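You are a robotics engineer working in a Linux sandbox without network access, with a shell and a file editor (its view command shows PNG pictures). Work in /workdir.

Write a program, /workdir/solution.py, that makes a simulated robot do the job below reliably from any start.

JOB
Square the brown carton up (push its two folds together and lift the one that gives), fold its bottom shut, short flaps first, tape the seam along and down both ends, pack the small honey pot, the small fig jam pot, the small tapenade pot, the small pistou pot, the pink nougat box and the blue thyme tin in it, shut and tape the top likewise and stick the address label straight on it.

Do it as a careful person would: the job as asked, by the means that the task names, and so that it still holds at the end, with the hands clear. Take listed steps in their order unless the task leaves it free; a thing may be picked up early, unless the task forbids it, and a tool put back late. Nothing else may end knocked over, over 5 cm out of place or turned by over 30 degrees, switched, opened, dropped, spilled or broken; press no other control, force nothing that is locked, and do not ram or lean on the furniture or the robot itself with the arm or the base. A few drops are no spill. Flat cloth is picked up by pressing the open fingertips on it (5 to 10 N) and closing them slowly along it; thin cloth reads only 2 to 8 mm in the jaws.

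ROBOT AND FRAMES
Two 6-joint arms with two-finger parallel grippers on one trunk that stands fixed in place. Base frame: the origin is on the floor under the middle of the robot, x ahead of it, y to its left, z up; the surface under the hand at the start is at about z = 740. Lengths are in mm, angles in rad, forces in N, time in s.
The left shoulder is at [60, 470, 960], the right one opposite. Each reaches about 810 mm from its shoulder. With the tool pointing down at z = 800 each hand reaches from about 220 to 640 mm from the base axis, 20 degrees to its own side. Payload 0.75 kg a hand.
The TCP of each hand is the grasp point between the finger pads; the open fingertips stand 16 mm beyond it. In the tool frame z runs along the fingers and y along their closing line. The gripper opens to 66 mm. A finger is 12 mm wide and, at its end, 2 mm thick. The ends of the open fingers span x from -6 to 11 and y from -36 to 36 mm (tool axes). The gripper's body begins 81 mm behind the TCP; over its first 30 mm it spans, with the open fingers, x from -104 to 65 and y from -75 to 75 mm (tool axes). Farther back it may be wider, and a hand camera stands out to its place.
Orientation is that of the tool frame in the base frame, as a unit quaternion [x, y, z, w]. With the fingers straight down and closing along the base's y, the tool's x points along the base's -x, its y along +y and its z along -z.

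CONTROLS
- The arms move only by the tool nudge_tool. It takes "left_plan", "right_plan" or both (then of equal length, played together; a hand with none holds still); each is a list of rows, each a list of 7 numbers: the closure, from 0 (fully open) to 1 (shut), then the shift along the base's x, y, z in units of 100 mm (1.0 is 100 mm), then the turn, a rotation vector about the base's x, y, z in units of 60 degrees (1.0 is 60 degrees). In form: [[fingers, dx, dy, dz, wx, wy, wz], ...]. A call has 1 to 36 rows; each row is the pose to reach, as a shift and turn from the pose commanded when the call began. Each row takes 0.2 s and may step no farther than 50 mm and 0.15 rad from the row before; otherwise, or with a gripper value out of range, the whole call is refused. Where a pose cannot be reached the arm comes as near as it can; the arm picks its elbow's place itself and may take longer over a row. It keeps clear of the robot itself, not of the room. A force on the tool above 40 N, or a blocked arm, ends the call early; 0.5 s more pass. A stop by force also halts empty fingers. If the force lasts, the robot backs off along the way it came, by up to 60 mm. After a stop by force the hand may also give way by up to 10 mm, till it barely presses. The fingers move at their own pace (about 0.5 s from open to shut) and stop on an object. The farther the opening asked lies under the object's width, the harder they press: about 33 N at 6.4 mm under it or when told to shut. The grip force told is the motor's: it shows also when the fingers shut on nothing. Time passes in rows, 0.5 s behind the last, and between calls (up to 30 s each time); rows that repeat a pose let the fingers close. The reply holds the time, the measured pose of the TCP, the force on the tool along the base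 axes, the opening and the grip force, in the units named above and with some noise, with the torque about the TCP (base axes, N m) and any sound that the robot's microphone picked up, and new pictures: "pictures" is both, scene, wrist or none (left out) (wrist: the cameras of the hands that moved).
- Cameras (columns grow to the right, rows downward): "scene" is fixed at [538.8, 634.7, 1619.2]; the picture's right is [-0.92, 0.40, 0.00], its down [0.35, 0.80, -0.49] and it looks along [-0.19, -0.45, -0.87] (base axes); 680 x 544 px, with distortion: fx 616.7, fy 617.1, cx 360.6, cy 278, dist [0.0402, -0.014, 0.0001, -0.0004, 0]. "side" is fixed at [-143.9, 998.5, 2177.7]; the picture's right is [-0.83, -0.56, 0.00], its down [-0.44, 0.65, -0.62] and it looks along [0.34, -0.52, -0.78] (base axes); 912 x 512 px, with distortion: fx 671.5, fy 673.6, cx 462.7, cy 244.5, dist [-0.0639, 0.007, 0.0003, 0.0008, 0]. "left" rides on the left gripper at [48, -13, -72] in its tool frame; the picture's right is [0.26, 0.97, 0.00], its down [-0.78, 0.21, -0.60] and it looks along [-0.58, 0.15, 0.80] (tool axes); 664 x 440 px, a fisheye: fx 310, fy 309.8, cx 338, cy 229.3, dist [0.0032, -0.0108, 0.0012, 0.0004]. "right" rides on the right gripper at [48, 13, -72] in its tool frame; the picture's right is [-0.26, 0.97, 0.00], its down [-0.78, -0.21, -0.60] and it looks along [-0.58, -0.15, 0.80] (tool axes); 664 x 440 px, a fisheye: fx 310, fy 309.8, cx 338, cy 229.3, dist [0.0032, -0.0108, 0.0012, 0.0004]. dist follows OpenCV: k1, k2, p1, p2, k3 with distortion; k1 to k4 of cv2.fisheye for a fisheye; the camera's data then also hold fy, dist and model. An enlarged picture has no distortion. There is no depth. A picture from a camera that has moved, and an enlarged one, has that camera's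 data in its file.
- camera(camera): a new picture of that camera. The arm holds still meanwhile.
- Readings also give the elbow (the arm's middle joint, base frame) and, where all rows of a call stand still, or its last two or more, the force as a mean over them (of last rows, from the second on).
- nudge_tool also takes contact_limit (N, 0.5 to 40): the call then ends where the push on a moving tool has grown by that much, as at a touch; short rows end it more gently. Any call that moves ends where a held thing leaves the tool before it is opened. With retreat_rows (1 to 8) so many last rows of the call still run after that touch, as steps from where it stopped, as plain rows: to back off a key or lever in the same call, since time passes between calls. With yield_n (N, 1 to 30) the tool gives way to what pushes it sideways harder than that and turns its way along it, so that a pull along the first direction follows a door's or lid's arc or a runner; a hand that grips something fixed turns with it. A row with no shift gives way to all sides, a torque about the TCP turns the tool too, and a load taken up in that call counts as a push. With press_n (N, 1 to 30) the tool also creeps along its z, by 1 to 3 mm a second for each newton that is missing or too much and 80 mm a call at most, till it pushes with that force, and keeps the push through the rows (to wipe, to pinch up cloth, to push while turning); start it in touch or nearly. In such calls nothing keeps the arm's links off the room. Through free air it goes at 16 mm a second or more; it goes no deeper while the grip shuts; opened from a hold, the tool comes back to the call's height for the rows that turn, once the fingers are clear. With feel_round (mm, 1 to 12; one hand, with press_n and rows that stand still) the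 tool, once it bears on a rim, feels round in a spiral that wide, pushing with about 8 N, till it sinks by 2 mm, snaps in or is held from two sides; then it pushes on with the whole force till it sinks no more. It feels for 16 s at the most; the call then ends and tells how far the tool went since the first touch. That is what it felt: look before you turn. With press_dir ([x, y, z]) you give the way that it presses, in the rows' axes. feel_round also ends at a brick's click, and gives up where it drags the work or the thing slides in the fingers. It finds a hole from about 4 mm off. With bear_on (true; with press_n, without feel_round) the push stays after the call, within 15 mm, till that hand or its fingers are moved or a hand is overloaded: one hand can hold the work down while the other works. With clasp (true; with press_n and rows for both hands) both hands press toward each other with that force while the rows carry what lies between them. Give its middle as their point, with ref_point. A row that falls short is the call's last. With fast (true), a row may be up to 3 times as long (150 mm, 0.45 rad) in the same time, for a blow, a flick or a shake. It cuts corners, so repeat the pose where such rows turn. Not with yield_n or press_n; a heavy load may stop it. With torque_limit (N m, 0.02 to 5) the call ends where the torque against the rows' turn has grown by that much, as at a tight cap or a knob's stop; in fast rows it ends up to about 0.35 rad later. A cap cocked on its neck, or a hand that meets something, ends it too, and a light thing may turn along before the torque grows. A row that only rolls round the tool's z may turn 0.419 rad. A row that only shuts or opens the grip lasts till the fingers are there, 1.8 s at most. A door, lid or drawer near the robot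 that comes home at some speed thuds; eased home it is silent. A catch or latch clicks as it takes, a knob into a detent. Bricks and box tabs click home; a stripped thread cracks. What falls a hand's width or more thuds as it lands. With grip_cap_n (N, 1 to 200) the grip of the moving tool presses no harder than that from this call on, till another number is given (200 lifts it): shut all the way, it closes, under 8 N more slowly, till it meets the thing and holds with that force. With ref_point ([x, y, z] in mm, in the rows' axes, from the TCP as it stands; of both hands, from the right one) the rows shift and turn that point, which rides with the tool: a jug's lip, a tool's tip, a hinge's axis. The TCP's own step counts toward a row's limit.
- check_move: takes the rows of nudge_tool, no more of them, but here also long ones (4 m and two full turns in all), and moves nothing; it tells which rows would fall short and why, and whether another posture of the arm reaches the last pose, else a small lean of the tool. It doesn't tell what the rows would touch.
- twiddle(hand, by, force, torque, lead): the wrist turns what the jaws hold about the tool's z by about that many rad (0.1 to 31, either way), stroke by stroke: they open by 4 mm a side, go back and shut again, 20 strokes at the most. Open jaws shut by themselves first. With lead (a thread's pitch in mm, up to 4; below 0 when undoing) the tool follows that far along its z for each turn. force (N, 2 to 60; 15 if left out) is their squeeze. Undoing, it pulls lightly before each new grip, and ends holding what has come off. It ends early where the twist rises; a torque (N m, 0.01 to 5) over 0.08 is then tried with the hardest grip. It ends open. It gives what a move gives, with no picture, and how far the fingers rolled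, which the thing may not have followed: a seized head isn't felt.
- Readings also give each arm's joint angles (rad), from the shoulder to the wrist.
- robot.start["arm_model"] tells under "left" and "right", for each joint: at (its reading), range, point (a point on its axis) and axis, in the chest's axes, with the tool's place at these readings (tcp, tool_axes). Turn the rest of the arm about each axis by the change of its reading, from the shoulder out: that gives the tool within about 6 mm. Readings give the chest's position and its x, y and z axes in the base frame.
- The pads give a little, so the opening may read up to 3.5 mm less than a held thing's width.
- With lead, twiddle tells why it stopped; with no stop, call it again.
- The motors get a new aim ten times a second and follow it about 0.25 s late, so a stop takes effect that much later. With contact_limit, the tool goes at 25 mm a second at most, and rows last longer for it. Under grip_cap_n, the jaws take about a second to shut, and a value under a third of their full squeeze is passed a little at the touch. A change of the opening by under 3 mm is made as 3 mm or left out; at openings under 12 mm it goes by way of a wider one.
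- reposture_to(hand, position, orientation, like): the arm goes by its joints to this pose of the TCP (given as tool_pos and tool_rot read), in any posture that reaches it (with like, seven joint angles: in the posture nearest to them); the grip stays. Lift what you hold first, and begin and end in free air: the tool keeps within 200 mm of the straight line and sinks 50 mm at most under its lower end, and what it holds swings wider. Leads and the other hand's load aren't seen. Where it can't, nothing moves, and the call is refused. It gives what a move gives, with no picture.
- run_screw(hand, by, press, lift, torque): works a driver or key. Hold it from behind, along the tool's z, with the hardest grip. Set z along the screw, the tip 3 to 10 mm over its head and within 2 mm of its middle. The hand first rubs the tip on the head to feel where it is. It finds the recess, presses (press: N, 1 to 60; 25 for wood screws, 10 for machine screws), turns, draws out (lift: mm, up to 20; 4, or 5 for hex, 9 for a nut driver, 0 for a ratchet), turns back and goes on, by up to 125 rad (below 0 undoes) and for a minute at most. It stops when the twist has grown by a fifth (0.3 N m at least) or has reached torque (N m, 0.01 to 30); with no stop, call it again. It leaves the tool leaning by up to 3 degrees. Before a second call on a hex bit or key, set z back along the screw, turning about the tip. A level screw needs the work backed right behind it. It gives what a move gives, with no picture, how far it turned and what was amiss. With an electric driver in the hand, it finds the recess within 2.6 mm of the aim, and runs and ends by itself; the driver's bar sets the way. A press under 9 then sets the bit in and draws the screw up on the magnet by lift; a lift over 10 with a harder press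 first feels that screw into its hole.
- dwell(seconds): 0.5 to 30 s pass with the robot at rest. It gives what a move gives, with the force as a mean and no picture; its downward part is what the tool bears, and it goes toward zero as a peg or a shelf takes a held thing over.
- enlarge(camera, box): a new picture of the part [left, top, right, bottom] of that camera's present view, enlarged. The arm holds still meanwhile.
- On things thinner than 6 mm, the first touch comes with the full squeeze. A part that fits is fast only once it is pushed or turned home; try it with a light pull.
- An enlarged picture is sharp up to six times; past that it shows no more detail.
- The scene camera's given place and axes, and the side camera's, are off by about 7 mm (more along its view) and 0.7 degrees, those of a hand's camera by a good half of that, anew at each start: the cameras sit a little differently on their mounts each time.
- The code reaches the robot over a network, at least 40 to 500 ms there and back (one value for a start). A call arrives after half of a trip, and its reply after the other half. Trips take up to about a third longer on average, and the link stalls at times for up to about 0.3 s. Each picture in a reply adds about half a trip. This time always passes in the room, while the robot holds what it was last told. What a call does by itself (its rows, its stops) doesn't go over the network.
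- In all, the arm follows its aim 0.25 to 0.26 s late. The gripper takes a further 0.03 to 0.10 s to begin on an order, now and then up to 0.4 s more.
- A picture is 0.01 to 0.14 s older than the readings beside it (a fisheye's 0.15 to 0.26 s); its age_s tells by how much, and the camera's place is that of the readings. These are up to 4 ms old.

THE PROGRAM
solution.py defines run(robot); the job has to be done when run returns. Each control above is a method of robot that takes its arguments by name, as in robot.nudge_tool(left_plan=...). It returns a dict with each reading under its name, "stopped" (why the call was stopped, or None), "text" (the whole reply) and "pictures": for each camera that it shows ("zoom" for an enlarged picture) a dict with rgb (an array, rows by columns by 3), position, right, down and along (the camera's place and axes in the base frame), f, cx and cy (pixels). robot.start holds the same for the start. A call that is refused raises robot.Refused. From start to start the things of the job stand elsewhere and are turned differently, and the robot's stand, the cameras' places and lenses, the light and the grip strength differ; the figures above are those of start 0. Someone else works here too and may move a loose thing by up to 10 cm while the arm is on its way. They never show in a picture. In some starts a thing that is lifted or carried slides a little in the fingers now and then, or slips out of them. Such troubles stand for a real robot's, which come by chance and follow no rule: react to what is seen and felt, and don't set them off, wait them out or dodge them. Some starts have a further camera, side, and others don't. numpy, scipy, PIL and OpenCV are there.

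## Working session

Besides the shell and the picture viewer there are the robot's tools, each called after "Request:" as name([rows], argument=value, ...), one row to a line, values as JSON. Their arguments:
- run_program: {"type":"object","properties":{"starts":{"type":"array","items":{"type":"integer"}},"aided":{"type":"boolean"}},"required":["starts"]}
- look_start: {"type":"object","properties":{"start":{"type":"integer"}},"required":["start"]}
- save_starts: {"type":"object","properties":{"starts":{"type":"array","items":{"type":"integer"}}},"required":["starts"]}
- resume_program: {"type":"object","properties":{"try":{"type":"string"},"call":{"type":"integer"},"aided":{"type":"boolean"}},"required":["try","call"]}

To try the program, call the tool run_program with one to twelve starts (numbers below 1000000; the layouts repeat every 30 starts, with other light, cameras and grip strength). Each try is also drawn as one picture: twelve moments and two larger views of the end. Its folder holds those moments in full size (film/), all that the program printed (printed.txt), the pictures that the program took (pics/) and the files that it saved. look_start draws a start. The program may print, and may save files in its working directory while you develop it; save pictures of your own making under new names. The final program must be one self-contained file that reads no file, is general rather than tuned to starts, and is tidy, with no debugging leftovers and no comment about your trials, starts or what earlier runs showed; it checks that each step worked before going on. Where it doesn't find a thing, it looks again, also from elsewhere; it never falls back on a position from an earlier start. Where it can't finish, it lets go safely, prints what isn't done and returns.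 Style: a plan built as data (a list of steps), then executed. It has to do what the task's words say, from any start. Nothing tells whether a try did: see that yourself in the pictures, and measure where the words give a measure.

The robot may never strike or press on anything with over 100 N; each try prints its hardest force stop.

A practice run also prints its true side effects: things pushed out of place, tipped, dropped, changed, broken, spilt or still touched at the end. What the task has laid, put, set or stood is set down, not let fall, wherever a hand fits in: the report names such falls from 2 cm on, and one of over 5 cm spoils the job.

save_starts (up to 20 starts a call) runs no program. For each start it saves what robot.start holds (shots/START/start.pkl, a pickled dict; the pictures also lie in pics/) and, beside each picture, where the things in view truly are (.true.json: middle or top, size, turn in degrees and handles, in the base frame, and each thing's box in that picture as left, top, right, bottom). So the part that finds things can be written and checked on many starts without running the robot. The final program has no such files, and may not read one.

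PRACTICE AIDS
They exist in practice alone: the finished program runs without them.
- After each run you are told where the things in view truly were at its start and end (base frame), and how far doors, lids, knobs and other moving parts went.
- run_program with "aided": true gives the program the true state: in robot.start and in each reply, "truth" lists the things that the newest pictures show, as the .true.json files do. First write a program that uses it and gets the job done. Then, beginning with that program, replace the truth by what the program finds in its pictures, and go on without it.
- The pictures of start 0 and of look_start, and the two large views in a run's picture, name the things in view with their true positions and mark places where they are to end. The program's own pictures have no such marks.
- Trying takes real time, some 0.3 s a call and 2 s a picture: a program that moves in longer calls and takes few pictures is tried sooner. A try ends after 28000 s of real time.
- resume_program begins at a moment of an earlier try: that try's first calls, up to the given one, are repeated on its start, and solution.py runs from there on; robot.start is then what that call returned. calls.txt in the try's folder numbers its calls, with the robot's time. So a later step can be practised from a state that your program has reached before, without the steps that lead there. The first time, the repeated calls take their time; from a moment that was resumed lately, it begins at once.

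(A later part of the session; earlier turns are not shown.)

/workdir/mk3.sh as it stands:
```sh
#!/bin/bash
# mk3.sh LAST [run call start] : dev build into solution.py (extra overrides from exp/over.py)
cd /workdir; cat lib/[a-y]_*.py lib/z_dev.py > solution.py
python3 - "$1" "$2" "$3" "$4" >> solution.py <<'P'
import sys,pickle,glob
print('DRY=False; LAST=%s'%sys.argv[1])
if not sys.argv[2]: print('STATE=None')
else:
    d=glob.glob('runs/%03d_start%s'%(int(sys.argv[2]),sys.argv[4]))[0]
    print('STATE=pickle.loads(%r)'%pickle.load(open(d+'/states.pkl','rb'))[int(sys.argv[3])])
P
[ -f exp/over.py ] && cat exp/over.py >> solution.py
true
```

Request:
run_program(starts=[11028,11031,11037,9000,9005,10024,10023,9017], aided=true)

```text
start 11028: the program ran to its end; ended at 194 s after 115 calls; force stops 0; side effects: none; picture: runs/136_start11028/film.png
truly, at the start (base frame, mm): brown carton middle [434.0, 68.0, 742.0], turned -80.0 degrees; small honey pot middle [392.0, 293.0, 769.0], turned 122.0 degrees; brown carton inside top [396.0, 61.0, 838.0], turned -80.0 degrees; small fig jam pot middle [346.0, 368.0, 769.0], turned 122.0 degrees; small tapenade pot middle [462.0, 336.0, 769.0], turned 122.0 degrees; small pistou pot middle [415.0, 411.0, 769.0], turned 122.0 degrees; pink nougat box middle [531.0, 379.0, 762.0], turned 122.0 degrees; blue thyme tin middle [485.0, 454.0, 765.0], turned 122.0 degrees; address label middle [457.0, -307.0, 815.0], turned -86.0 degrees; brown carton left bottom flap middle [344.0, 62.0, 749.0], turned to 0.0 degrees (shut 90.0, open 0.0); brown carton front bottom flap middle [342.0, 52.0, 742.0], turned to 0.0 degrees (shut 90.0, open 0.0); brown carton left wall middle [433.0, 78.0, 749.0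], turned to 2.0 degrees (shut 90.0, open 0.0); brown carton back bottom flap middle [375.0, -135.0, 752.0], turned to 0.0 degrees (shut 90.0, open 0.0); brown carton right bottom flap middle [381.0, -145.0, 745.0], turned to -0.0 degrees (shut 90.0, open 0.0); preserves board middle [438.0, 373.0, 744.0], turned 122.0 degrees; brown carton back wall middle [468.0, -119.0, 752.0], turned to 178.0 degrees (shut 90.0, open 0.0)
truly, at the end (base frame, mm): brown carton middle [310.0, 31.0, 881.0], turned -90.0 degrees; small honey pot middle [392.0, 293.0, 769.0], turned 122.0 degrees; brown carton inside top [407.0, 30.0, 921.0], turned -90.0 degrees; small fig jam pot middle [346.0, 368.0, 769.0], turned 122.0 degrees; small tapenade pot middle [462.0, 336.0, 769.0], turned 122.0 degrees; small pistou pot middle [415.0, 411.0, 769.0], turned 122.0 degrees; pink nougat box middle [531.0, 379.0, 762.0], turned 122.0 degrees; blue thyme tin middle [485.0, 454.0, 765.0], turned 122.0 degrees; address label middle [457.0, -307.0, 815.0], turned -86.0 degrees; brown carton right wall middle [407.0, -75.0, 881.0], turned to 90.6 degrees (shut 90.0, open 0.0); brown carton right bottom flap middle [407.0, -75.0, 971.0], turned to -0.0 degrees (shut 90.0, open 0.0); brown carton right top flap middle [407.0, -75.0, 792.0], turned to -0.0 degrees (shut 90.0, open 0.0); brown carton back wall middle [504.0, 33.0, 881.0], turned to 89.4 degrees (shut 90.0, open 0.0); brown carton back bottom flap middle [504.0, 33.0, 975.0], turned to 0.0 degrees (shut 90.0, open 0.0); brown carton back top flap middle [503.0, 33.0, 788.0], turned to 0.4 degrees (shut 90.0, open 0.0); brown carton front bottom flap middle [311.0, 31.0, 975.0], turned to 1.2 degrees (shut 90.0, open 0.0)
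truly, parts that move: brown carton left bottom flap turns from 90 (shut) to 0 (open) degrees: 0 at the start, 0 to 0 on the way, 0 at the end; brown carton front bottom flap turns from 90 (shut) to 0 (open) degrees: 0 at the start, 0 to 1.2 on the way, 1.2 at the end; brown carton left wall turns from 90 (shut) to 0 (open) degrees: 2 at the start, 2 to 135 on the way, 90.6 at the end; brown carton back bottom flap turns from 90 (shut) to 0 (open) degrees: 0 at the start, 0 to 0 on the way, 0 at the end; brown carton right bottom flap turns from 90 (shut) to 0 (open) degrees: -0 at the start, -0 to -0 on the way, -0 at the end; brown carton back wall turns from 90 (shut) to 0 (open) degrees: 178 at the start, 45 to 178 on the way, 89.4 at the end; brown carton back top flap turns from 90 (shut) to 0 (open) degrees: 0 at the start, 0 to 0.4 on the way, 0.4 at the end; brown carton right top flap turns from 90 (shut) to 0 (open) degrees: -0 at the start, -0 to -0 on the way, -0 at the end
0#0 1#56 2#65 3#80 4#100 [end] #115 194s

start 11031: the program ran to its end; ended at 194 s after 116 calls; force stops 0; side effects: none; picture: runs/136_start11031/film.png
truly, at the start (base frame, mm): brown carton middle [431.0, 132.0, 742.0], turned -97.0 degrees; small honey pot middle [534.0, 410.0, 769.0], turned -104.0 degrees; brown carton inside top [392.0, 137.0, 838.0], turned -97.0 degrees; small fig jam pot middle [513.0, 324.0, 769.0], turned -104.0 degrees; small tapenade pot middle [454.0, 429.0, 769.0], turned -104.0 degrees; small pistou pot middle [433.0, 344.0, 769.0], turned -104.0 degrees; pink nougat box middle [374.0, 448.0, 762.0], turned -104.0 degrees; blue thyme tin middle [354.0, 363.0, 765.0], turned -104.0 degrees; address label middle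 [482.0, -257.0, 815.0], turned -91.0 degrees; brown carton back bottom flap middle [315.0, -45.0, 752.0], turned to 0.0 degrees (shut 90.0, open 0.0); brown carton right bottom flap middle [318.0, -56.0, 745.0], turned to -0.0 degrees (shut 90.0, open 0.0); brown carton left bottom flap middle [343.0, 153.0, 749.0], turned to 0.0 degrees (shut 90.0, open 0.0); brown carton front bottom flap middle [338.0, 143.0, 742.0], turned to 0.0 degrees (shut 90.0, open 0.0); brown carton back wall middle [408.0, -57.0, 752.0], turned to 178.0 degrees (shut 90.0, open 0.0); brown carton right wall middle [407.0, -67.0, 745.0], turned to 2.0 degrees (shut 90.0, open 0.0); brown carton left wall middle [432.0, 142.0, 749.0], turned to 2.0 degrees (shut 90.0, open 0.0)
truly, at the end (base frame, mm): brown carton middle [312.0, 29.0, 881.0], turned -92.0 degrees; small honey pot middle [534.0, 410.0, 769.0], turned -104.0 degrees; brown carton inside top [409.0, 25.0, 921.0], turned -92.0 degrees; small fig jam pot middle [513.0, 324.0, 769.0], turned -104.0 degrees; small tapenade pot middle [454.0, 429.0, 769.0], turned -104.0 degrees; small pistou pot middle [433.0, 344.0, 769.0], turned -104.0 degrees; pink nougat box middle [374.0, 448.0, 762.0], turned -104.0 degrees; blue thyme tin middle [354.0, 363.0, 765.0], turned -104.0 degrees; address label middle [482.0, -257.0, 815.0], turned -91.0 degrees; brown carton right wall middle [405.0, -78.0, 881.0], turned to 92.1 degrees (shut 90.0, open 0.0); brown carton right bottom flap middle [405.0, -78.0, 971.0], turned to -0.0 degrees (shut 90.0, open 0.0); brown carton right top flap middle [405.0, -78.0, 792.0], turned to -0.0 degrees (shut 90.0, open 0.0); brown carton back wall middle [506.0, 29.0, 881.0], turned to 87.9 degrees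 (shut 90.0, open 0.0); brown carton back bottom flap middle [506.0, 29.0, 975.0], turned to 0.0 degrees (shut 90.0, open 0.0); brown carton back top flap middle [505.0, 29.0, 788.0], turned to 0.4 degrees (shut 90.0, open 0.0); label feeder middle [510.0, -258.0, 777.0], turned -91.0 degrees
truly, parts that move: brown carton back bottom flap turns from 90 (shut) to 0 (open) degrees: 0 at the start, 0 to 0 on the way, 0 at the end; brown carton right bottom flap turns from 90 (shut) to 0 (open) degrees: -0 at the start, -0 to -0 on the way, -0 at the end; brown carton left bottom flap turns from 90 (shut) to 0 (open) degrees: 0 at the start, 0 to 0 on the way, 0 at the end; brown carton front bottom flap turns from 90 (shut) to 0 (open) degrees: 0 at the start, 0 to 0 on the way, 0 at the end; brown carton back wall turns from 90 (shut) to 0 (open) degrees: 178 at the start, 45 to 178 on the way, 87.9 at the end; brown carton right wall turns from 90 (shut) to 0 (open) degrees: 2 at the start, 2 to 135 on the way, 92.1 at the end; brown carton left wall turns from 90 (shut) to 0 (open) degrees: 2 at the start, 2 to 135 on the way, 92.1 at the end; brown carton back top flap turns from 90 (shut) to 0 (open) degrees: 0 at the start, 0 to 0.4 on the way, 0.4 at the end
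0#0 1#56 2#65 3#80 4#100 [end] #116 194s

start 11037: the program ran to its end; ended at 243 s after 117 calls; force stops 0; side effects: none; picture: runs/136_start11037/film.png
truly, at the start (base frame, mm): brown carton middle [398.0, 152.0, 742.0], turned -67.0 degrees; small honey pot middle [430.0, 390.0, 769.0], turned 105.0 degrees; brown carton inside top [361.0, 136.0, 838.0], turned -67.0 degrees; small fig jam pot middle [407.0, 475.0, 769.0], turned 105.0 degrees; small tapenade pot middle [509.0, 411.0, 769.0], turned 105.0 degrees; small pistou pot middle [487.0, 496.0, 769.0], turned 105.0 degrees; pink nougat box middle [589.0, 432.0, 762.0], turned 105.0 degrees; blue thyme tin middle [566.0, 517.0, 765.0], turned 105.0 degrees; address label middle [492.0, -265.0, 815.0], turned -90.0 degrees; brown carton left bottom flap middle [311.0, 126.0, 749.0], turned to 0.0 degrees (shut 90.0, open 0.0); brown carton back bottom flap middle [384.0, -60.0, 752.0], turned to 0.0 degrees (shut 90.0, open 0.0); brown carton front bottom flap middle [311.0, 116.0, 742.0], turned to 0.0 degrees (shut 90.0, open 0.0); brown carton right bottom flap middle [392.0, -67.0, 745.0], turned to -0.0 degrees (shut 90.0, open 0.0); brown carton left wall middle [394.0, 161.0, 749.0], turned to 2.0 degrees (shut 90.0, open 0.0); brown carton back wall middle [471.0, -23.0, 752.0], turned to 178.0 degrees (shut 90.0, open 0.0); brown carton right wall middle [475.0, -33.0, 745.0], turned to 2.0 degrees (shut 90.0, open 0.0)
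truly, at the end (base frame, mm): brown carton middle [315.0, 27.0, 881.0], turned -91.0 degrees; small honey pot middle [430.0, 390.0, 769.0], turned 105.0 degrees; brown carton inside top [411.0, 24.0, 921.0], turned -91.0 degrees; small fig jam pot middle [407.0, 475.0, 769.0], turned 105.0 degrees; small tapenade pot middle [509.0, 411.0, 769.0], turned 105.0 degrees; small pistou pot middle [487.0, 496.0, 769.0], turned 105.0 degrees; pink nougat box middle [589.0, 432.0, 762.0], turned 105.0 degrees; blue thyme tin middle [566.0, 517.0, 765.0], turned 105.0 degrees; address label middle [492.0, -265.0, 815.0], turned -90.0 degrees; brown carton right wall middle [409.0, -81.0, 881.0], turned to 91.0 degrees (shut 90.0, open 0.0); brown carton right bottom flap middle [409.0, -81.0, 971.0], turned to -0.0 degrees (shut 90.0, open 0.0); brown carton right top flap middle [409.0, -81.0, 792.0], turned to 0.0 degrees (shut 90.0, open 0.0); brown carton back wall middle [508.0, 25.0, 881.0], turned to 89.0 degrees (shut 90.0, open 0.0); brown carton back bottom flap middle [508.0, 25.0, 975.0], turned to 0.0 degrees (shut 90.0, open 0.0); brown carton back top flap middle [508.0, 25.0, 788.0], turned to 0.4 degrees (shut 90.0, open 0.0); label feeder middle [520.0, -265.0, 777.0], turned -90.0 degrees
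truly, parts that move: brown carton left bottom flap turns from 90 (shut) to 0 (open) degrees: 0 at the start, 0 to 0 on the way, 0 at the end; brown carton back bottom flap turns from 90 (shut) to 0 (open) degrees: 0 at the start, 0 to 0 on the way, 0 at the end; brown carton front bottom flap turns from 90 (shut) to 0 (open) degrees: 0 at the start, 0 to 0 on the way, -0 at the end; brown carton right bottom flap turns from 90 (shut) to 0 (open) degrees: -0 at the start, -0 to -0 on the way, -0 at the end; brown carton left wall turns from 90 (shut) to 0 (open) degrees: 2 at the start, 2 to 135 on the way, 91 at the end; brown carton back wall turns from 90 (shut) to 0 (open) degrees: 178 at the start, 45 to 178 on the way, 89 at the end; brown carton right wall turns from 90 (shut) to 0 (open) degrees: 2 at the start, 2 to 135 on the way, 91 at the end; brown carton left top flap turns from 90 (shut) to 0 (open) degrees: 0 at the start, 0 to 0 on the way, -0 at the end
0#0 1#57 2#66 3#81 4#101 [end] #117 242s

start 9000: the program ran to its end; ended at 222 s after 115 calls; force stops 0; side effects: none; picture: runs/136_start9000/film.png
truly, at the start (base frame, mm): brown carton middle [409.0, 116.0, 742.0], turned -98.0 degrees; small honey pot middle [521.0, 449.0, 769.0], turned -68.0 degrees; brown carton inside top [370.0, 122.0, 838.0], turned -98.0 degrees; small fig jam pot middle [554.0, 368.0, 769.0], turned -68.0 degrees; small tapenade pot middle [445.0, 419.0, 769.0], turned -68.0 degrees; small pistou pot middle [477.0, 337.0, 769.0], turned -68.0 degrees; pink nougat box middle [369.0, 389.0, 762.0], turned -68.0 degrees; blue thyme tin middle [401.0, 307.0, 765.0], turned -68.0 degrees; address label middle [486.0, -254.0, 815.0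], turned -89.0 degrees; brown carton back wall middle [383.0, -72.0, 752.0], turned to 178.0 degrees (shut 90.0, open 0.0); brown carton back bottom flap middle [290.0, -59.0, 752.0], turned to 0.0 degrees (shut 90.0, open 0.0); brown carton right bottom flap middle [292.0, -69.0, 745.0], turned to -0.0 degrees (shut 90.0, open 0.0); brown carton left wall middle [410.0, 126.0, 749.0], turned to 2.0 degrees (shut 90.0, open 0.0); brown carton left bottom flap middle [321.0, 139.0, 749.0], turned to 0.0 degrees (shut 90.0, open 0.0); brown carton front bottom flap middle [316.0, 129.0, 742.0], turned to 0.0 degrees (shut 90.0, open 0.0); brown carton back top flap middle [476.0, -85.0, 752.0], turned to 0.0 degrees (shut 90.0, open 0.0)
truly, at the end (base frame, mm): brown carton middle [311.0, 27.0, 881.0], turned -91.0 degrees; small honey pot middle [521.0, 449.0, 769.0], turned -68.0 degrees; brown carton inside top [407.0, 25.0, 921.0], turned -91.0 degrees; small fig jam pot middle [554.0, 368.0, 769.0], turned -68.0 degrees; small tapenade pot middle [445.0, 419.0, 769.0], turned -68.0 degrees; small pistou pot middle [477.0, 337.0, 769.0], turned -68.0 degrees; pink nougat box middle [369.0, 389.0, 762.0], turned -68.0 degrees; blue thyme tin middle [401.0, 307.0, 765.0], turned -68.0 degrees; address label middle [486.0, -254.0, 815.0], turned -89.0 degrees; brown carton right wall middle [405.0, -80.0, 881.0], turned to 91.1 degrees (shut 90.0, open 0.0); brown carton right bottom flap middle [405.0, -80.0, 971.0], turned to -0.0 degrees (shut 90.0, open 0.0); brown carton right top flap middle [405.0, -80.0, 792.0], turned to 0.0 degrees (shut 90.0, open 0.0); brown carton back wall middle [504.0, 26.0, 881.0], turned to 88.9 degrees (shut 90.0, open 0.0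); brown carton back bottom flap middle [504.0, 26.0, 975.0], turned to 0.0 degrees (shut 90.0, open 0.0); brown carton back top flap middle [504.0, 26.0, 788.0], turned to 0.0 degrees (shut 90.0, open 0.0); label feeder middle [514.0, -254.0, 777.0], turned -89.0 degrees
truly, parts that move: brown carton back wall turns from 90 (shut) to 0 (open) degrees: 178 at the start, 45 to 178 on the way, 88.9 at the end; brown carton back bottom flap turns from 90 (shut) to 0 (open) degrees: 0 at the start, 0 to 0 on the way, 0 at the end; brown carton right bottom flap turns from 90 (shut) to 0 (open) degrees: -0 at the start, -0 to -0 on the way, -0 at the end; brown carton left wall turns from 90 (shut) to 0 (open) degrees: 2 at the start, 2 to 135 on the way, 91.1 at the end; brown carton left bottom flap turns from 90 (shut) to 0 (open) degrees: 0 at the start, 0 to 0 on the way, 0 at the end; brown carton front bottom flap turns from 90 (shut) to 0 (open) degrees: 0 at the start, 0 to 0.6 on the way, 0.6 at the end; brown carton back top flap turns from 90 (shut) to 0 (open) degrees: 0 at the start, 0 to 0 on the way, 0 at the end; brown carton right wall turns from 90 (shut) to 0 (open) degrees: 2 at the start, 2 to 91.1 on the way, 91.1 at the end
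0#0 1#56 2#65 3#80 4#100 [end] #115 221s

start 9005: the program ran to its end; ended at 200 s after 115 calls; force stops 0; side effects: none; picture: runs/136_start9005/film.png
truly, at the start (base frame, mm): brown carton middle [437.0, 124.0, 742.0], turned -67.0 degrees; small honey pot middle [541.0, 444.0, 769.0], turned -106.0 degrees; brown carton inside top [401.0, 108.0, 838.0], turned -67.0 degrees; small fig jam pot middle [517.0, 359.0, 769.0], turned -106.0 degrees; small tapenade pot middle [462.0, 466.0, 769.0], turned -106.0 degrees; small pistou pot middle [438.0, 381.0, 769.0], turned -106.0 degrees; pink nougat box middle [383.0, 488.0, 762.0], turned -106.0 degrees; blue thyme tin middle [359.0, 404.0, 765.0], turned -106.0 degrees; address label middle [542.0, -265.0, 815.0], turned -90.0 degrees; brown carton left bottom flap middle [351.0, 98.0, 749.0], turned to 0.0 degrees (shut 90.0, open 0.0); brown carton front bottom flap middle [351.0, 87.0, 742.0], turned to 0.0 degrees (shut 90.0, open 0.0); brown carton back bottom flap middle [426.0, -88.0, 752.0], turned to 0.0 degrees (shut 90.0, open 0.0); brown carton left wall middle [433.0, 133.0, 749.0], turned to 2.0 degrees (shut 90.0, open 0.0); brown carton right bottom flap middle [433.0, -95.0, 745.0], turned to -0.0 degrees (shut 90.0, open 0.0); brown carton back wall middle [512.0, -51.0, 752.0], turned to 178.0 degrees (shut 90.0, open 0.0); brown carton right wall middle [516.0, -60.0, 745.0], turned to 2.0 degrees (shut 90.0, open 0.0)
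truly, at the end (base frame, mm): brown carton middle [311.0, 29.0, 881.0], turned -91.0 degrees; small honey pot middle [541.0, 444.0, 769.0], turned -106.0 degrees; brown carton inside top [407.0, 28.0, 921.0], turned -91.0 degrees; small fig jam pot middle [517.0, 359.0, 769.0], turned -106.0 degrees; small tapenade pot middle [462.0, 466.0, 769.0], turned -106.0 degrees; small pistou pot middle [438.0, 381.0, 769.0], turned -106.0 degrees; pink nougat box middle [383.0, 488.0, 762.0], turned -106.0 degrees; blue thyme tin middle [359.0, 404.0, 765.0], turned -106.0 degrees; address label middle [542.0, -265.0, 815.0], turned -90.0 degrees; brown carton right wall middle [406.0, -78.0, 881.0], turned to 90.5 degrees (shut 90.0, open 0.0); brown carton right bottom flap middle [406.0, -78.0, 971.0], turned to -0.0 degrees (shut 90.0, open 0.0); brown carton right top flap middle [406.0, -78.0, 792.0], turned to 0.0 degrees (shut 90.0, open 0.0); brown carton back wall middle [504.0, 29.0, 881.0], turned to 89.5 degrees (shut 90.0, open 0.0); brown carton back bottom flap middle [504.0, 29.0, 975.0], turned to 0.0 degrees (shut 90.0, open 0.0); brown carton back top flap middle [504.0, 29.0, 788.0], turned to 0.0 degrees (shut 90.0, open 0.0); brown carton front bottom flap middle [311.0, 29.0, 975.0], turned to 0.8 degrees (shut 90.0, open 0.0)
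truly, parts that move: brown carton left bottom flap turns from 90 (shut) to 0 (open) degrees: 0 at the start, 0 to 0 on the way, 0 at the end; brown carton front bottom flap turns from 90 (shut) to 0 (open) degrees: 0 at the start, 0 to 0.8 on the way, 0.8 at the end; brown carton back bottom flap turns from 90 (shut) to 0 (open) degrees: 0 at the start, 0 to 0 on the way, 0 at the end; brown carton left wall turns from 90 (shut) to 0 (open) degrees: 2 at the start, 2 to 135 on the way, 90.5 at the end; brown carton right bottom flap turns from 90 (shut) to 0 (open) degrees: -0 at the start, -0 to -0 on the way, -0 at the end; brown carton back wall turns from 90 (shut) to 0 (open) degrees: 178 at the start, 45 to 178 on the way, 89.5 at the end; brown carton right wall turns from 90 (shut) to 0 (open) degrees: 2 at the start, 2 to 135 on the way, 90.5 at the end; brown carton left top flap turns from 90 (shut) to 0 (open) degrees: 0 at the start, 0 to 0 on the way, 0 at the end
0#0 1#56 2#65 3#80 4#100 [end] #115 200s

start 10024: the program ran to its end; ended at 225 s after 115 calls; force stops 0; side effects: none; picture: runs/136_start10024/film.png
truly, at the start (base frame, mm): brown carton middle [483.0, 119.0, 742.0], turned -99.0 degrees; small honey pot middle [391.0, 309.0, 769.0], turned 137.0 degrees; brown carton inside top [444.0, 125.0, 838.0], turned -99.0 degrees; small fig jam pot middle [326.0, 368.0, 769.0], turned 137.0 degrees; small tapenade pot middle [446.0, 369.0, 769.0], turned 137.0 degrees; small pistou pot middle [382.0, 429.0, 769.0], turned 137.0 degrees; pink nougat box middle [502.0, 429.0, 762.0], turned 137.0 degrees; blue thyme tin middle [437.0, 489.0, 765.0], turned 137.0 degrees; address label middle [521.0, -252.0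, 815.0], turned -97.0 degrees; brown carton back bottom flap middle [362.0, -55.0, 752.0], turned to 0.0 degrees (shut 90.0, open 0.0); brown carton left bottom flap middle [395.0, 142.0, 749.0], turned to 0.0 degrees (shut 90.0, open 0.0); brown carton front bottom flap middle [390.0, 133.0, 742.0], turned to 0.0 degrees (shut 90.0, open 0.0); brown carton back wall middle [455.0, -69.0, 752.0], turned to 178.0 degrees (shut 90.0, open 0.0); preserves board middle [414.0, 399.0, 744.0], turned 137.0 degrees; brown carton left wall middle [484.0, 129.0, 749.0], turned to 2.0 degrees (shut 90.0, open 0.0); brown carton back top flap middle [547.0, -83.0, 752.0], turned to 0.0 degrees (shut 90.0, open 0.0)
truly, at the end (base frame, mm): brown carton middle [310.0, 33.0, 881.0], turned -90.0 degrees; small honey pot middle [391.0, 309.0, 769.0], turned 137.0 degrees; brown carton inside top [406.0, 33.0, 921.0], turned -90.0 degrees; small fig jam pot middle [326.0, 368.0, 769.0], turned 137.0 degrees; small tapenade pot middle [446.0, 369.0, 769.0], turned 137.0 degrees; small pistou pot middle [382.0, 429.0, 769.0], turned 137.0 degrees; pink nougat box middle [502.0, 429.0, 762.0], turned 137.0 degrees; blue thyme tin middle [437.0, 489.0, 765.0], turned 137.0 degrees; address label middle [521.0, -252.0, 815.0], turned -97.0 degrees; brown carton right wall middle [407.0, -73.0, 881.0], turned to 90.7 degrees (shut 90.0, open 0.0); brown carton right bottom flap middle [406.0, -73.0, 971.0], turned to -0.0 degrees (shut 90.0, open 0.0); brown carton right top flap middle [406.0, -73.0, 792.0], turned to 0.0 degrees (shut 90.0, open 0.0); brown carton back wall middle [503.0, 35.0, 881.0], turned to 89.3 degrees (shut 90.0, open 0.0); brown carton back bottom flap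 middle [503.0, 35.0, 975.0], turned to 0.0 degrees (shut 90.0, open 0.0); brown carton back top flap middle [503.0, 35.0, 788.0], turned to 0.5 degrees (shut 90.0, open 0.0); brown carton front bottom flap middle [311.0, 33.0, 975.0], turned to 1.2 degrees (shut 90.0, open 0.0)
truly, parts that move: brown carton back bottom flap turns from 90 (shut) to 0 (open) degrees: 0 at the start, 0 to 0 on the way, 0 at the end; brown carton left bottom flap turns from 90 (shut) to 0 (open) degrees: 0 at the start, 0 to 0 on the way, 0 at the end; brown carton front bottom flap turns from 90 (shut) to 0 (open) degrees: 0 at the start, 0 to 1.2 on the way, 1.2 at the end; brown carton back wall turns from 90 (shut) to 0 (open) degrees: 178 at the start, 45 to 178 on the way, 89.3 at the end; brown carton left wall turns from 90 (shut) to 0 (open) degrees: 2 at the start, 2 to 135 on the way, 90.7 at the end; brown carton back top flap turns from 90 (shut) to 0 (open) degrees: 0 at the start, 0 to 0.5 on the way, 0.5 at the end; brown carton right top flap turns from 90 (shut) to 0 (open) degrees: -0 at the start, -0 to -0 on the way, 0 at the end; brown carton left top flap turns from 90 (shut) to 0 (open) degrees: 0 at the start, 0 to 0 on the way, -0 at the end
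0#0 1#56 2#65 3#80 4#100 [end] #115 224s

start 10023: the program ran to its end; ended at 213 s after 116 calls; force stops 0; side effects: none; picture: runs/136_start10023/film.png
truly, at the start (base frame, mm): brown carton middle [440.0, 125.0, 742.0], turned -90.0 degrees; small honey pot middle [395.0, 328.0, 769.0], turned -179.0 degrees; brown carton inside top [400.0, 125.0, 838.0], turned -90.0 degrees; small fig jam pot middle [307.0, 326.0, 769.0], turned -179.0 degrees; small tapenade pot middle [393.0, 410.0, 769.0], turned -179.0 degrees; small pistou pot middle [305.0, 408.0, 769.0], turned -179.0 degrees; pink nougat box middle [392.0, 492.0, 762.0], turned -179.0 degrees; blue thyme tin middle [304.0, 490.0, 765.0], turned -179.0 degrees; address label middle [492.0, -265.0, 815.0], turned -90.0 degrees; brown carton left bottom flap middle [350.0, 135.0, 749.0], turned to 0.0 degrees (shut 90.0, open 0.0); brown carton front bottom flap middle [346.0, 125.0, 742.0], turned to 0.0 degrees (shut 90.0, open 0.0); brown carton back bottom flap middle [346.0, -65.0, 752.0], turned to 0.0 degrees (shut 90.0, open 0.0); brown carton right bottom flap middle [350.0, -75.0, 745.0], turned to -0.0 degrees (shut 90.0, open 0.0); brown carton left wall middle [440.0, 135.0, 749.0], turned to 2.0 degrees (shut 90.0, open 0.0); brown carton back wall middle [440.0, -65.0, 752.0], turned to 178.0 degrees (shut 90.0, open 0.0); preserves board middle [349.0, 409.0, 744.0], turned -179.0 degrees
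truly, at the end (base frame, mm): brown carton middle [312.0, 30.0, 881.0], turned -91.0 degrees; small honey pot middle [395.0, 328.0, 769.0], turned -179.0 degrees; brown carton inside top [408.0, 30.0, 921.0], turned -91.0 degrees; small fig jam pot middle [307.0, 326.0, 769.0], turned -179.0 degrees; small tapenade pot middle [393.0, 410.0, 769.0], turned -179.0 degrees; small pistou pot middle [305.0, 408.0, 769.0], turned -179.0 degrees; pink nougat box middle [392.0, 492.0, 762.0], turned -179.0 degrees; blue thyme tin middle [304.0, 490.0, 765.0], turned -179.0 degrees; address label middle [492.0, -265.0, 815.0], turned -90.0 degrees; brown carton right wall middle [408.0, -75.0, 881.0], turned to 91.1 degrees (shut 90.0, open 0.0); brown carton right bottom flap middle [407.0, -75.0, 971.0], turned to -0.0 degrees (shut 90.0, open 0.0); brown carton right top flap middle [407.0, -75.0, 792.0], turned to 0.0 degrees (shut 90.0, open 0.0); brown carton back wall middle [505.0, 33.0, 881.0], turned to 88.9 degrees (shut 90.0, open 0.0); brown carton back bottom flap middle [505.0, 33.0, 975.0], turned to 0.0 degrees (shut 90.0, open 0.0); brown carton back top flap middle [505.0, 33.0, 788.0], turned to 0.2 degrees (shut 90.0, open 0.0); label feeder middle [520.0, -265.0, 777.0], turned -90.0 degrees
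truly, parts that move: brown carton left bottom flap turns from 90 (shut) to 0 (open) degrees: 0 at the start, 0 to 0 on the way, 0 at the end; brown carton front bottom flap turns from 90 (shut) to 0 (open) degrees: 0 at the start, 0 to 0.8 on the way, 0.8 at the end; brown carton back bottom flap turns from 90 (shut) to 0 (open) degrees: 0 at the start, 0 to 0 on the way, 0 at the end; brown carton right bottom flap turns from 90 (shut) to 0 (open) degrees: -0 at the start, -0 to -0 on the way, -0 at the end; brown carton left wall turns from 90 (shut) to 0 (open) degrees: 2 at the start, 2 to 135 on the way, 91.1 at the end; brown carton back wall turns from 90 (shut) to 0 (open) degrees: 178 at the start, 45 to 178 on the way, 88.9 at the end; brown carton back top flap turns from 90 (shut) to 0 (open) degrees: 0 at the start, 0 to 0.2 on the way, 0.2 at the end; brown carton left top flap turns from 90 (shut) to 0 (open) degrees: 0 at the start, 0 to 0 on the way, -0 at the end
0#0 1#56 2#65 3#80 4#100 [end] #116 213s

start 9017: the program ran to its end; ended at 218 s after 118 calls; force stops 0; side effects: none; picture: runs/136_start9017/film.png
truly, at the start (base frame, mm): brown carton middle [451.0, 89.0, 742.0], turned -99.0 degrees; small honey pot middle [516.0, 375.0, 769.0], turned -93.0 degrees; brown carton inside top [412.0, 95.0, 838.0], turned -99.0 degrees; small fig jam pot middle [512.0, 287.0, 769.0], turned -93.0 degrees; small tapenade pot middle [434.0, 379.0, 769.0], turned -93.0 degrees; small pistou pot middle [430.0, 291.0, 769.0], turned -93.0 degrees; pink nougat box middle [352.0, 383.0, 762.0], turned -93.0 degrees; blue thyme tin middle [348.0, 295.0, 765.0], turned -93.0 degrees; address label middle [573.0, -302.0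, 815.0], turned -86.0 degrees; brown carton back bottom flap middle [329.0, -84.0, 752.0], turned to 0.0 degrees (shut 90.0, open 0.0); brown carton back wall middle [421.0, -99.0, 752.0], turned to 178.0 degrees (shut 90.0, open 0.0); brown carton left bottom flap middle [364.0, 113.0, 749.0], turned to 0.0 degrees (shut 90.0, open 0.0); brown carton front bottom flap middle [358.0, 103.0, 742.0], turned to 0.0 degrees (shut 90.0, open 0.0); brown carton left wall middle [453.0, 99.0, 749.0], turned to 2.0 degrees (shut 90.0, open 0.0); brown carton back top flap middle [514.0, -114.0, 752.0], turned to 0.0 degrees (shut 90.0, open 0.0); brown carton left top flap middle [541.0, 84.0, 749.0], turned to 0.0 degrees (shut 90.0, open 0.0)
truly, at the end (base frame, mm): brown carton middle [315.0, 28.0, 881.0], turned -91.0 degrees; small honey pot middle [516.0, 375.0, 769.0], turned -93.0 degrees; brown carton inside top [412.0, 27.0, 921.0], turned -91.0 degrees; small fig jam pot middle [512.0, 287.0, 769.0], turned -93.0 degrees; small tapenade pot middle [434.0, 379.0, 769.0], turned -93.0 degrees; small pistou pot middle [430.0, 291.0, 769.0], turned -93.0 degrees; pink nougat box middle [352.0, 383.0, 762.0], turned -93.0 degrees; blue thyme tin middle [348.0, 295.0, 765.0], turned -93.0 degrees; address label middle [573.0, -302.0, 815.0], turned -86.0 degrees; brown carton right wall middle [411.0, -78.0, 881.0], turned to 90.8 degrees (shut 90.0, open 0.0); brown carton right bottom flap middle [411.0, -78.0, 971.0], turned to -0.0 degrees (shut 90.0, open 0.0); brown carton right top flap middle [411.0, -78.0, 792.0], turned to 0.0 degrees (shut 90.0, open 0.0); brown carton back wall middle [509.0, 29.0, 881.0], turned to 89.2 degrees (shut 90.0, open 0.0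); brown carton back bottom flap middle [509.0, 29.0, 975.0], turned to 0.0 degrees (shut 90.0, open 0.0); brown carton back top flap middle [509.0, 29.0, 788.0], turned to 0.1 degrees (shut 90.0, open 0.0); brown carton front bottom flap middle [315.0, 28.0, 975.0], turned to 0.3 degrees (shut 90.0, open 0.0)
truly, parts that move: brown carton back bottom flap turns from 90 (shut) to 0 (open) degrees: 0 at the start, 0 to 0 on the way, 0 at the end; brown carton back wall turns from 90 (shut) to 0 (open) degrees: 178 at the start, 45 to 178 on the way, 89.2 at the end; brown carton left bottom flap turns from 90 (shut) to 0 (open) degrees: 0 at the start, 0 to 0 on the way, 0 at the end; brown carton front bottom flap turns from 90 (shut) to 0 (open) degrees: 0 at the start, 0 to 0.3 on the way, 0.3 at the end; brown carton left wall turns from 90 (shut) to 0 (open) degrees: 2 at the start, 2 to 135 on the way, 90.8 at the end; brown carton back top flap turns from 90 (shut) to 0 (open) degrees: 0 at the start, 0 to 0.1 on the way, 0.1 at the end; brown carton left top flap turns from 90 (shut) to 0 (open) degrees: 0 at the start, 0 to 0 on the way, -0 at the end; brown carton front top flap turns from 90 (shut) to 0 (open) degrees: 0 at the start, 0 to 0.1 on the way, 0.1 at the end
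0#0 1#56 2#68 3#83 4#103 [end] #118 218s
```

```bash
cd /workdir; export OMP_NUM_THREADS=1; ./mk3.sh 99; python3 dry3.py 0 4 8 13 18 23 2>&1 | cut -c1-130 | tail -25; cat lib/[a-y]_*.py > solution.py; python3 - <<'E'
import ast,re,collections
src=open('/workdir/solution.py').read(); t=ast.parse(src)
words=collections.Counter(re.findall(r'[A-Za-z_]\w*',src))
names=[n.name for n in ast.walk(t) if isinstance(n,(ast.FunctionDef,ast.ClassDef))]+[x.id for n in t.body if isinstance(n,ast.Assign) for tt in n.targets for x in ast.walk(tt) if isinstance(x,ast.Name)]+[(a.asname or a.name) for n in t.body if isinstance(n,(ast.Import,ast.ImportFrom)) for a in n.names]
print('unused:',[n for n in names if words[n]<2])
print('longest line',max(map(len,src.split('\n'))))
E
grep -n -i -E 'truth|pickle|open\(|imwrite|trial|earlier|run [0-9]|start [0-9]|todo|debug|print\(' solution.py | cut -c1-190; cat lib/h_plan.py lib/i_run.py | cut -c1-200; sed -n 1,22p solution.py
```

```text
sim 959 s, cpu 26 s
3 l fig jam pot 1 23:-3 #34 
3 l honey pot 1 18:4 #34 
9 r card 6 0:-1 4:-1 8:-1 13:-1 18:-1 #136 
13 l fig jam pot 1 23:3 #205 
15 l tapenade pot 1 4:6 #230 
19 l board 6 0:2 8:2 23:2 4:2 13:2 #311 
20 l board 6 0:8 8:8 23:8 4:8 13:8 #332 
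23 l LIMIT 6 0:0 8:0 23:0 4:0 13:0 #360 [[33,47,41,17,81,32],[33,47,48,17,75,30]]
27 r card 6 0:-6 8:-6 23:-6 4:-6 13:-6 #431 
29 r feeder 6 23:-1 0:-1 8:-1 4:-1 13:-1 #481 
unused: []
longest line 160
1369:                print(f'Could not {title}: {trouble}.')
1386:                print(f'While letting go: {trouble}.')
2133:            print('Not done:', '; '.join(title for title, _, _ in PLAN[k:]))
2135:    print('The carton is packed, taped and labelled.')

# ---------------------------------------------------------------- the plan

def both(*row):
    return {'left': row, 'right': row}


PLAN = [
    ('find the flat carton', 'calibrate', {}),
    ('find the goods, the tape gun and the label', 'survey', {}),
    ('slide the flat carton clear', 'slide_flat', {}),
    ('square the carton up', 'square', {}),
    ('stand it on its top', 'tip', dict(place=vec(410, 30), axes=rot(Z, 90), contact=(0, -40, 0))),
    ('fold the short bottom flaps', 'fold_short', dict(most=128, tilts=both(45, 45, 38, 16), lean=both(0, 0, 0, 0), aside=both(0, 0, 0, 0))),
    ('turn the seam away from the robot', 'swing', dict(place=vec(402, -48))),
    ('fold the long bottom flaps', 'fold_long', dict(tilt=75, most=82, eye=1)),
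    ('take the tape gun', 'take_gun', {}),
    ('tape the bottom', 'tape', dict(weight=25, lead=4, pitch=38)),
    ('put the tape gun back', 'stow_gun', {}),
    ('turn to the top', 'other_end', {}),
    ('lay the carton on its end wall', 'tip', dict(place=vec(390, 0), axes=rot(Y, 90), contact=(-40, 0, -15))),
    ('stand it on its bottom', 'tip', dict(place=vec(392, 28), axes=EYE3, contact=(-45, 0, 30))),
    ('push it toward the goods', 'shove', dict(hand='right', place=BY_GOODS, slope=30)),
    ('pack the honey pot', 'pack', dict(name='honey pot', spot=(65, -31), grips=[(342, 21, -8)])),
    ('pack the fig jam pot', 'pack', dict(name='fig jam pot', spot=(65, 31), grips=[(30, 24, 4)])),
    ('pack the tapenade pot', 'pack', dict(name='tapenade pot', spot=(7, -33), grips=[(150, -18, 12)])),
    ('pack the pistou pot', 'pack', dict(name='pistou pot', spot=(7, 33), grips=[(210, -18, -12)])),
    ('pack the nougat box', 'pack', dict(name='nougat box', spot=(-62, -27), grips=[(180, 9, 12), (0, -30, -10)])),
    ('pack the thyme tin', 'pack', dict(name='thyme tin', spot=(-62, 27), grips=[(180, 9, -12), (0, -30, 10)])),
    ('push it back if it has been shifted', 'shove', dict(hand='right', place=BY_GOODS, slope=30)),
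    ('bend the left top flap out of the way', 'spread', {}),
    ('fold the short top flaps', 'fold_short', dict(most=112, tilts={'left': (0, -3, 0, 6), 'right': (35, 37, 36, 32)},
                                                    lean={'left': (20, 10, 3, 3), 'right': (20, 15, 7, 7)},
                                                    aside={'left': (15, -8, -4, -4), 'right': (-20, -10, -7, -7)})),
    ('push the carton toward the tape gun', 'shove', dict(hand='left', place=BY_GUN, slope=13)),
    ('fold the long top flaps', 'fold_long', dict(tilt=60, most=61, eye=-1)),
    ('take the tape gun', 'take_gun', {}),
    ('tape the top', 'tape', dict(weight=20, lead=10, pitch=42)),
    ('put the tape gun back', 'stow_gun', {}),
    ('stick the label on', 'stick_label', {}),
    ('take the hands away', 'park', dict(hands=HANDS)),
]


def run(robot):
    job = Job(robot)
    for k, step in enumerate(PLAN):
        if not job.attempt(*step):
            job.give_up()
            print('Not done:', '; '.join(title for title, _, _ in PLAN[k:]))
            return
    print('The carton is packed, taped and labelled.')
"""Squares, folds, tapes, packs and labels a carton with two soft arms.

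The hands' cameras first use the flat carton to calibrate the arms. The steps in PLAN then run in order; each one looks
before it acts, checks its result, and is tried again if it fails.
"""
import copy
from contextlib import suppress
from itertools import product

import cv2
import numpy as np
from scipy.sparse.csgraph import dijkstra
from scipy.spatial.transform import Rotation

# ---------------------------------------------------------------- geometry (mm, degrees)

X, Y, Z = np.eye(3)
EYE3 = np.eye(3)
HANDS = ('left', 'right')
SIDE = {'left': 1, 'right': -1}
OTHER = {'left': 'right', 'right': 'left'}
TABLE = 740.0
```

```bash
cd /workdir; cp solution.py old/solution137.py; rm -rf old/lib137; cp -r lib old/lib137
```

```text
(no output)
```

Request:
run_program(starts=[12000,12001,12002,12003,12004,12005,12006,12007,12008,12009])

```text
start 12000: the program ran to its end; ended at 1062 s after 563 calls; force stops 0; side effects: none; picture: runs/137_start12000/film.png
truly, at the start (base frame, mm): brown carton middle [409.0, 116.0, 742.0], turned -98.0 degrees; small honey pot middle [521.0, 449.0, 769.0], turned -68.0 degrees; brown carton inside top [370.0, 122.0, 838.0], turned -98.0 degrees; small fig jam pot middle [554.0, 368.0, 769.0], turned -68.0 degrees; small tapenade pot middle [445.0, 419.0, 769.0], turned -68.0 degrees; small pistou pot middle [477.0, 337.0, 769.0], turned -68.0 degrees; pink nougat box middle [369.0, 389.0, 762.0], turned -68.0 degrees; blue thyme tin middle [401.0, 307.0, 765.0], turned -68.0 degrees; address label middle [486.0, -254.0, 815.0], turned -89.0 degrees; brown carton back bottom flap middle [290.0, -59.0, 752.0], turned to 0.0 degrees (shut 90.0, open 0.0); brown carton left bottom flap middle [321.0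, 139.0, 749.0], turned to 0.0 degrees (shut 90.0, open 0.0); brown carton back wall middle [383.0, -72.0, 752.0], turned to 178.0 degrees (shut 90.0, open 0.0); brown carton front bottom flap middle [316.0, 129.0, 742.0], turned to 0.0 degrees (shut 90.0, open 0.0); brown carton left wall middle [410.0, 126.0, 749.0], turned to 2.0 degrees (shut 90.0, open 0.0); brown carton back top flap middle [476.0, -85.0, 752.0], turned to 0.0 degrees (shut 90.0, open 0.0); preserves board middle [461.0, 378.0, 744.0], turned -68.0 degrees
truly, at the end (base frame, mm): brown carton middle [400.0, 62.0, 787.0], turned 0.0 degrees; small honey pot middle [472.0, -68.0, 768.0], turned -108.0 degrees; brown carton inside top [400.0, -34.0, 748.0], turned 0.0 degrees; small fig jam pot middle [469.0, -5.0, 768.0], turned -69.0 degrees; small tapenade pot middle [416.0, -80.0, 768.0], turned -93.0 degrees; small pistou pot middle [407.0, 2.0, 768.0], turned -68.0 degrees; pink nougat box middle [336.0, -67.0, 761.0], turned -95.0 degrees; blue thyme tin middle [338.0, -6.0, 764.0], turned -90.0 degrees; address label middle [400.0, 0.0, 835.0], turned -90.0 degrees; red tape gun middle [458.0, -396.0, 769.0], turned 0.0 degrees; preserves board middle [461.0, 378.0, 744.0], turned -68.0 degrees; label feeder middle [514.0, -254.0, 777.0], turned -89.0 degrees; brown carton back wall middle [404.0, -131.0, 787.0], turned to 91.4 degrees (shut 90.0, open 0.0); brown carton back top flap middle [404.0, -83.0, 833.0], turned to 90.1 degrees (shut 90.0, open 0.0); brown carton left top flap middle [344.0, -33.0, 829.0], turned to 90.0 degrees (shut 90.0, open 0.0); brown carton front top flap middle [400.0, 14.0, 833.0], turned to 90.2 degrees (shut 90.0, open 0.0)
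truly, parts that move: brown carton back bottom flap turns from 90 (shut) to 0 (open) degrees: 0 at the start, -0.2 to 90.3 on the way, 90 at the end; brown carton left bottom flap turns from 90 (shut) to 0 (open) degrees: 0 at the start, 0 to 124.1 on the way, 89.8 at the end; brown carton back wall turns from 90 (shut) to 0 (open) degrees: 178 at the start, 45 to 178 on the way, 91.4 at the end; brown carton front bottom flap turns from 90 (shut) to 0 (open) degrees: 0 at the start, -1.8 to 90.3 on the way, 90 at the end; brown carton left wall turns from 90 (shut) to 0 (open) degrees: 2 at the start, 2 to 135 on the way, 88.6 at the end; brown carton back top flap turns from 90 (shut) to 0 (open) degrees: 0 at the start, -0.3 to 90.3 on the way, 90.1 at the end; brown carton front top flap turns from 90 (shut) to 0 (open) degrees: 0 at the start, -14.4 to 90.3 on the way, 90.2 at the end; brown carton left top flap turns from 90 (shut) to 0 (open) degrees: 0 at the start, 0 to 105 on the way, 90 at the end
The carton is packed, taped and labelled.

start 12001: the program ran to its end; ended at 1119 s after 600 calls; force stops 0; side effects: none; picture: runs/137_start12001/film.png
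truly, at the start (base frame, mm): brown carton middle [405.0, 110.0, 742.0], turned -94.0 degrees; small honey pot middle [563.0, 401.0, 769.0], turned -116.0 degrees; brown carton inside top [365.0, 113.0, 838.0], turned -94.0 degrees; small fig jam pot middle [525.0, 321.0, 769.0], turned -116.0 degrees; small tapenade pot middle [489.0, 436.0, 769.0], turned -116.0 degrees; small pistou pot middle [451.0, 357.0, 769.0], turned -116.0 degrees; pink nougat box middle [416.0, 472.0, 762.0], turned -116.0 degrees; blue thyme tin middle [377.0, 393.0, 765.0], turned -116.0 degrees; address label middle [487.0, -258.0, 815.0], turned -93.0 degrees; brown carton left bottom flap middle [316.0, 127.0, 749.0], turned to 0.0 degrees (shut 90.0, open 0.0); brown carton back bottom flap middle [297.0, -72.0, 752.0], turned to 0.0 degrees (shut 90.0, open 0.0); brown carton front bottom flap middle [311.0, 117.0, 742.0], turned to 0.0 degrees (shut 90.0, open 0.0); brown carton right bottom flap middle [300.0, -83.0, 745.0], turned to -0.0 degrees (shut 90.0, open 0.0); brown carton left wall middle [405.0, 121.0, 749.0], turned to 2.0 degrees (shut 90.0, open 0.0); brown carton back wall middle [391.0, -79.0, 752.0], turned to 178.0 degrees (shut 90.0, open 0.0); brown carton right wall middle [390.0, -89.0, 745.0], turned to 2.0 degrees (shut 90.0, open 0.0)
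truly, at the end (base frame, mm): brown carton middle [401.0, 75.0, 787.0], turned 1.0 degrees; small honey pot middle [473.0, -59.0, 768.0], turned 120.0 degrees; brown carton inside top [402.0, -22.0, 748.0], turned 1.0 degrees; small fig jam pot middle [477.0, 10.0, 768.0], turned -75.0 degrees; small tapenade pot middle [415.0, -63.0, 768.0], turned -129.0 degrees; small pistou pot middle [413.0, 14.0, 768.0], turned -96.0 degrees; pink nougat box middle [345.0, -50.0, 761.0], turned -89.0 degrees; blue thyme tin middle [344.0, 2.0, 764.0], turned -89.0 degrees; address label middle [404.0, 16.0, 835.0], turned -88.0 degrees; red tape gun middle [437.0, -398.0, 769.0], turned 1.0 degrees; label feeder middle [515.0, -259.0, 777.0], turned -93.0 degrees; preserves board middle [470.0, 397.0, 744.0], turned -116.0 degrees; brown carton back wall middle [410.0, -119.0, 787.0], turned to 91.9 degrees (shut 90.0, open 0.0); brown carton back top flap middle [409.0, -70.0, 833.0], turned to 90.1 degrees (shut 90.0, open 0.0); brown carton left top flap middle [347.0, -21.0, 829.0], turned to 90.0 degrees (shut 90.0, open 0.0); brown carton front top flap middle [402.0, 27.0, 833.0], turned to 90.2 degrees (shut 90.0, open 0.0)
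truly, parts that move: brown carton left bottom flap turns from 90 (shut) to 0 (open) degrees: 0 at the start, 0 to 124.3 on the way, 89.8 at the end; brown carton back bottom flap turns from 90 (shut) to 0 (open) degrees: 0 at the start, -0.2 to 90.3 on the way, 90 at the end; brown carton front bottom flap turns from 90 (shut) to 0 (open) degrees: 0 at the start, -1.3 to 90.3 on the way, 90 at the end; brown carton right bottom flap turns from 90 (shut) to 0 (open) degrees: -0 at the start, -0 to 122.8 on the way, 89.8 at the end; brown carton left wall turns from 90 (shut) to 0 (open) degrees: 2 at the start, 2 to 135 on the way, 88.1 at the end; brown carton back wall turns from 90 (shut) to 0 (open) degrees: 178 at the start, 45 to 178 on the way, 91.9 at the end; brown carton right wall turns from 90 (shut) to 0 (open) degrees: 2 at the start, 2 to 135 on the way, 88.1 at the end; brown carton back top flap turns from 90 (shut) to 0 (open) degrees: 0 at the start, -0.4 to 90.3 on the way, 90.1 at the end
Could not pack the honey pot: a move was stopped: stopped in row 6 (left hand): the held thing left the tool; the commanded pose is now the measured one.
The carton is packed, taped and labelled.

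start 12002: the program ran to its end; ended at 1337 s after 649 calls; force stops 0; side effects: none; picture: runs/137_start12002/film.png
truly, at the start (base frame, mm): brown carton middle [457.0, 126.0, 742.0], turned -86.0 degrees; small honey pot middle [547.0, 310.0, 769.0], turned 156.0 degrees; brown carton inside top [417.0, 123.0, 838.0], turned -86.0 degrees; small fig jam pot middle [467.0, 345.0, 769.0], turned 156.0 degrees; small tapenade pot middle [580.0, 385.0, 769.0], turned 156.0 degrees; small pistou pot middle [500.0, 420.0, 769.0], turned 156.0 degrees; pink nougat box middle [613.0, 460.0, 762.0], turned 156.0 degrees; blue thyme tin middle [532.0, 495.0, 765.0], turned 156.0 degrees; address label middle [564.0, -255.0, 815.0], turned -95.0 degrees; brown carton back bottom flap middle [376.0, -70.0, 752.0], turned to 0.0 degrees (shut 90.0, open 0.0); brown carton left bottom flap middle [366.0, 130.0, 749.0], turned to 0.0 degrees (shut 90.0, open 0.0); brown carton front bottom flap middle [363.0, 119.0, 742.0], turned to 0.0 degrees (shut 90.0, open 0.0); brown carton right bottom flap middle [380.0, -80.0, 745.0], turned to -0.0 degrees (shut 90.0, open 0.0); brown carton back wall middle [470.0, -64.0, 752.0], turned to 178.0 degrees (shut 90.0, open 0.0); brown carton left wall middle [456.0, 136.0, 749.0], turned to 2.0 degrees (shut 90.0, open 0.0); brown carton right wall middle [470.0, -74.0, 745.0], turned to 2.0 degrees (shut 90.0, open 0.0)
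truly, at the end (base frame, mm): brown carton middle [394.0, 57.0, 881.0], turned -179.0 degrees; small honey pot middle [547.0, 310.0, 769.0], turned 156.0 degrees; brown carton inside top [396.0, -39.0, 921.0], turned -179.0 degrees; small fig jam pot middle [467.0, 345.0, 769.0], turned 156.0 degrees; small tapenade pot middle [580.0, 385.0, 769.0], turned 156.0 degrees; small pistou pot middle [500.0, 420.0, 769.0], turned 156.0 degrees; pink nougat box middle [613.0, 460.0, 762.0], turned 156.0 degrees; blue thyme tin middle [532.0, 495.0, 765.0], turned 156.0 degrees; address label middle [564.0, -255.0, 815.0], turned -95.0 degrees; brown carton back wall middle [391.0, -136.0, 881.0], turned to 91.7 degrees (shut 90.0, open 0.0); brown carton back bottom flap middle [391.0, -88.0, 927.0], turned to 90.2 degrees (shut 90.0, open 0.0); red tape gun middle [485.0, -408.0, 769.0], turned -1.0 degrees; brown carton back top flap middle [391.0, -137.0, 788.0], turned to -0.2 degrees (shut 90.0, open 0.0); brown carton right bottom flap middle [334.0, -41.0, 923.0], turned to 90.0 degrees (shut 90.0, open 0.0); preserves board middle [540.0, 403.0, 744.0], turned 156.0 degrees; brown carton right wall middle [286.0, -41.0, 881.0], turned to 88.3 degrees (shut 90.0, open 0.0)
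truly, parts that move: brown carton back bottom flap turns from 90 (shut) to 0 (open) degrees: 0 at the start, -0.1 to 90.3 on the way, 90.2 at the end; brown carton left bottom flap turns from 90 (shut) to 0 (open) degrees: 0 at the start, 0 to 125.6 on the way, 90 at the end; brown carton front bottom flap turns from 90 (shut) to 0 (open) degrees: 0 at the start, -2.4 to 90.4 on the way, 90.3 at the end; brown carton right bottom flap turns from 90 (shut) to 0 (open) degrees: -0 at the start, -0 to 123.1 on the way, 90 at the end; brown carton back wall turns from 90 (shut) to 0 (open) degrees: 178 at the start, 45 to 178 on the way, 91.7 at the end; brown carton left wall turns from 90 (shut) to 0 (open) degrees: 2 at the start, 2 to 135 on the way, 88.3 at the end; brown carton right wall turns from 90 (shut) to 0 (open) degrees: 2 at the start, 2 to 135 on the way, 88.3 at the end; brown carton back top flap turns from 90 (shut) to 0 (open) degrees: 0 at the start, -0.6 to 0.8 on the way, -0.2 at the end
Could not tape the bottom: the tape (near) is not to be seen.
Could not tape the bottom: the tape (near) is not to be seen.
Could not tape the bottom: the tape (near) is not to be seen.
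Could not tape the bottom: the tape (near) is not to be seen.
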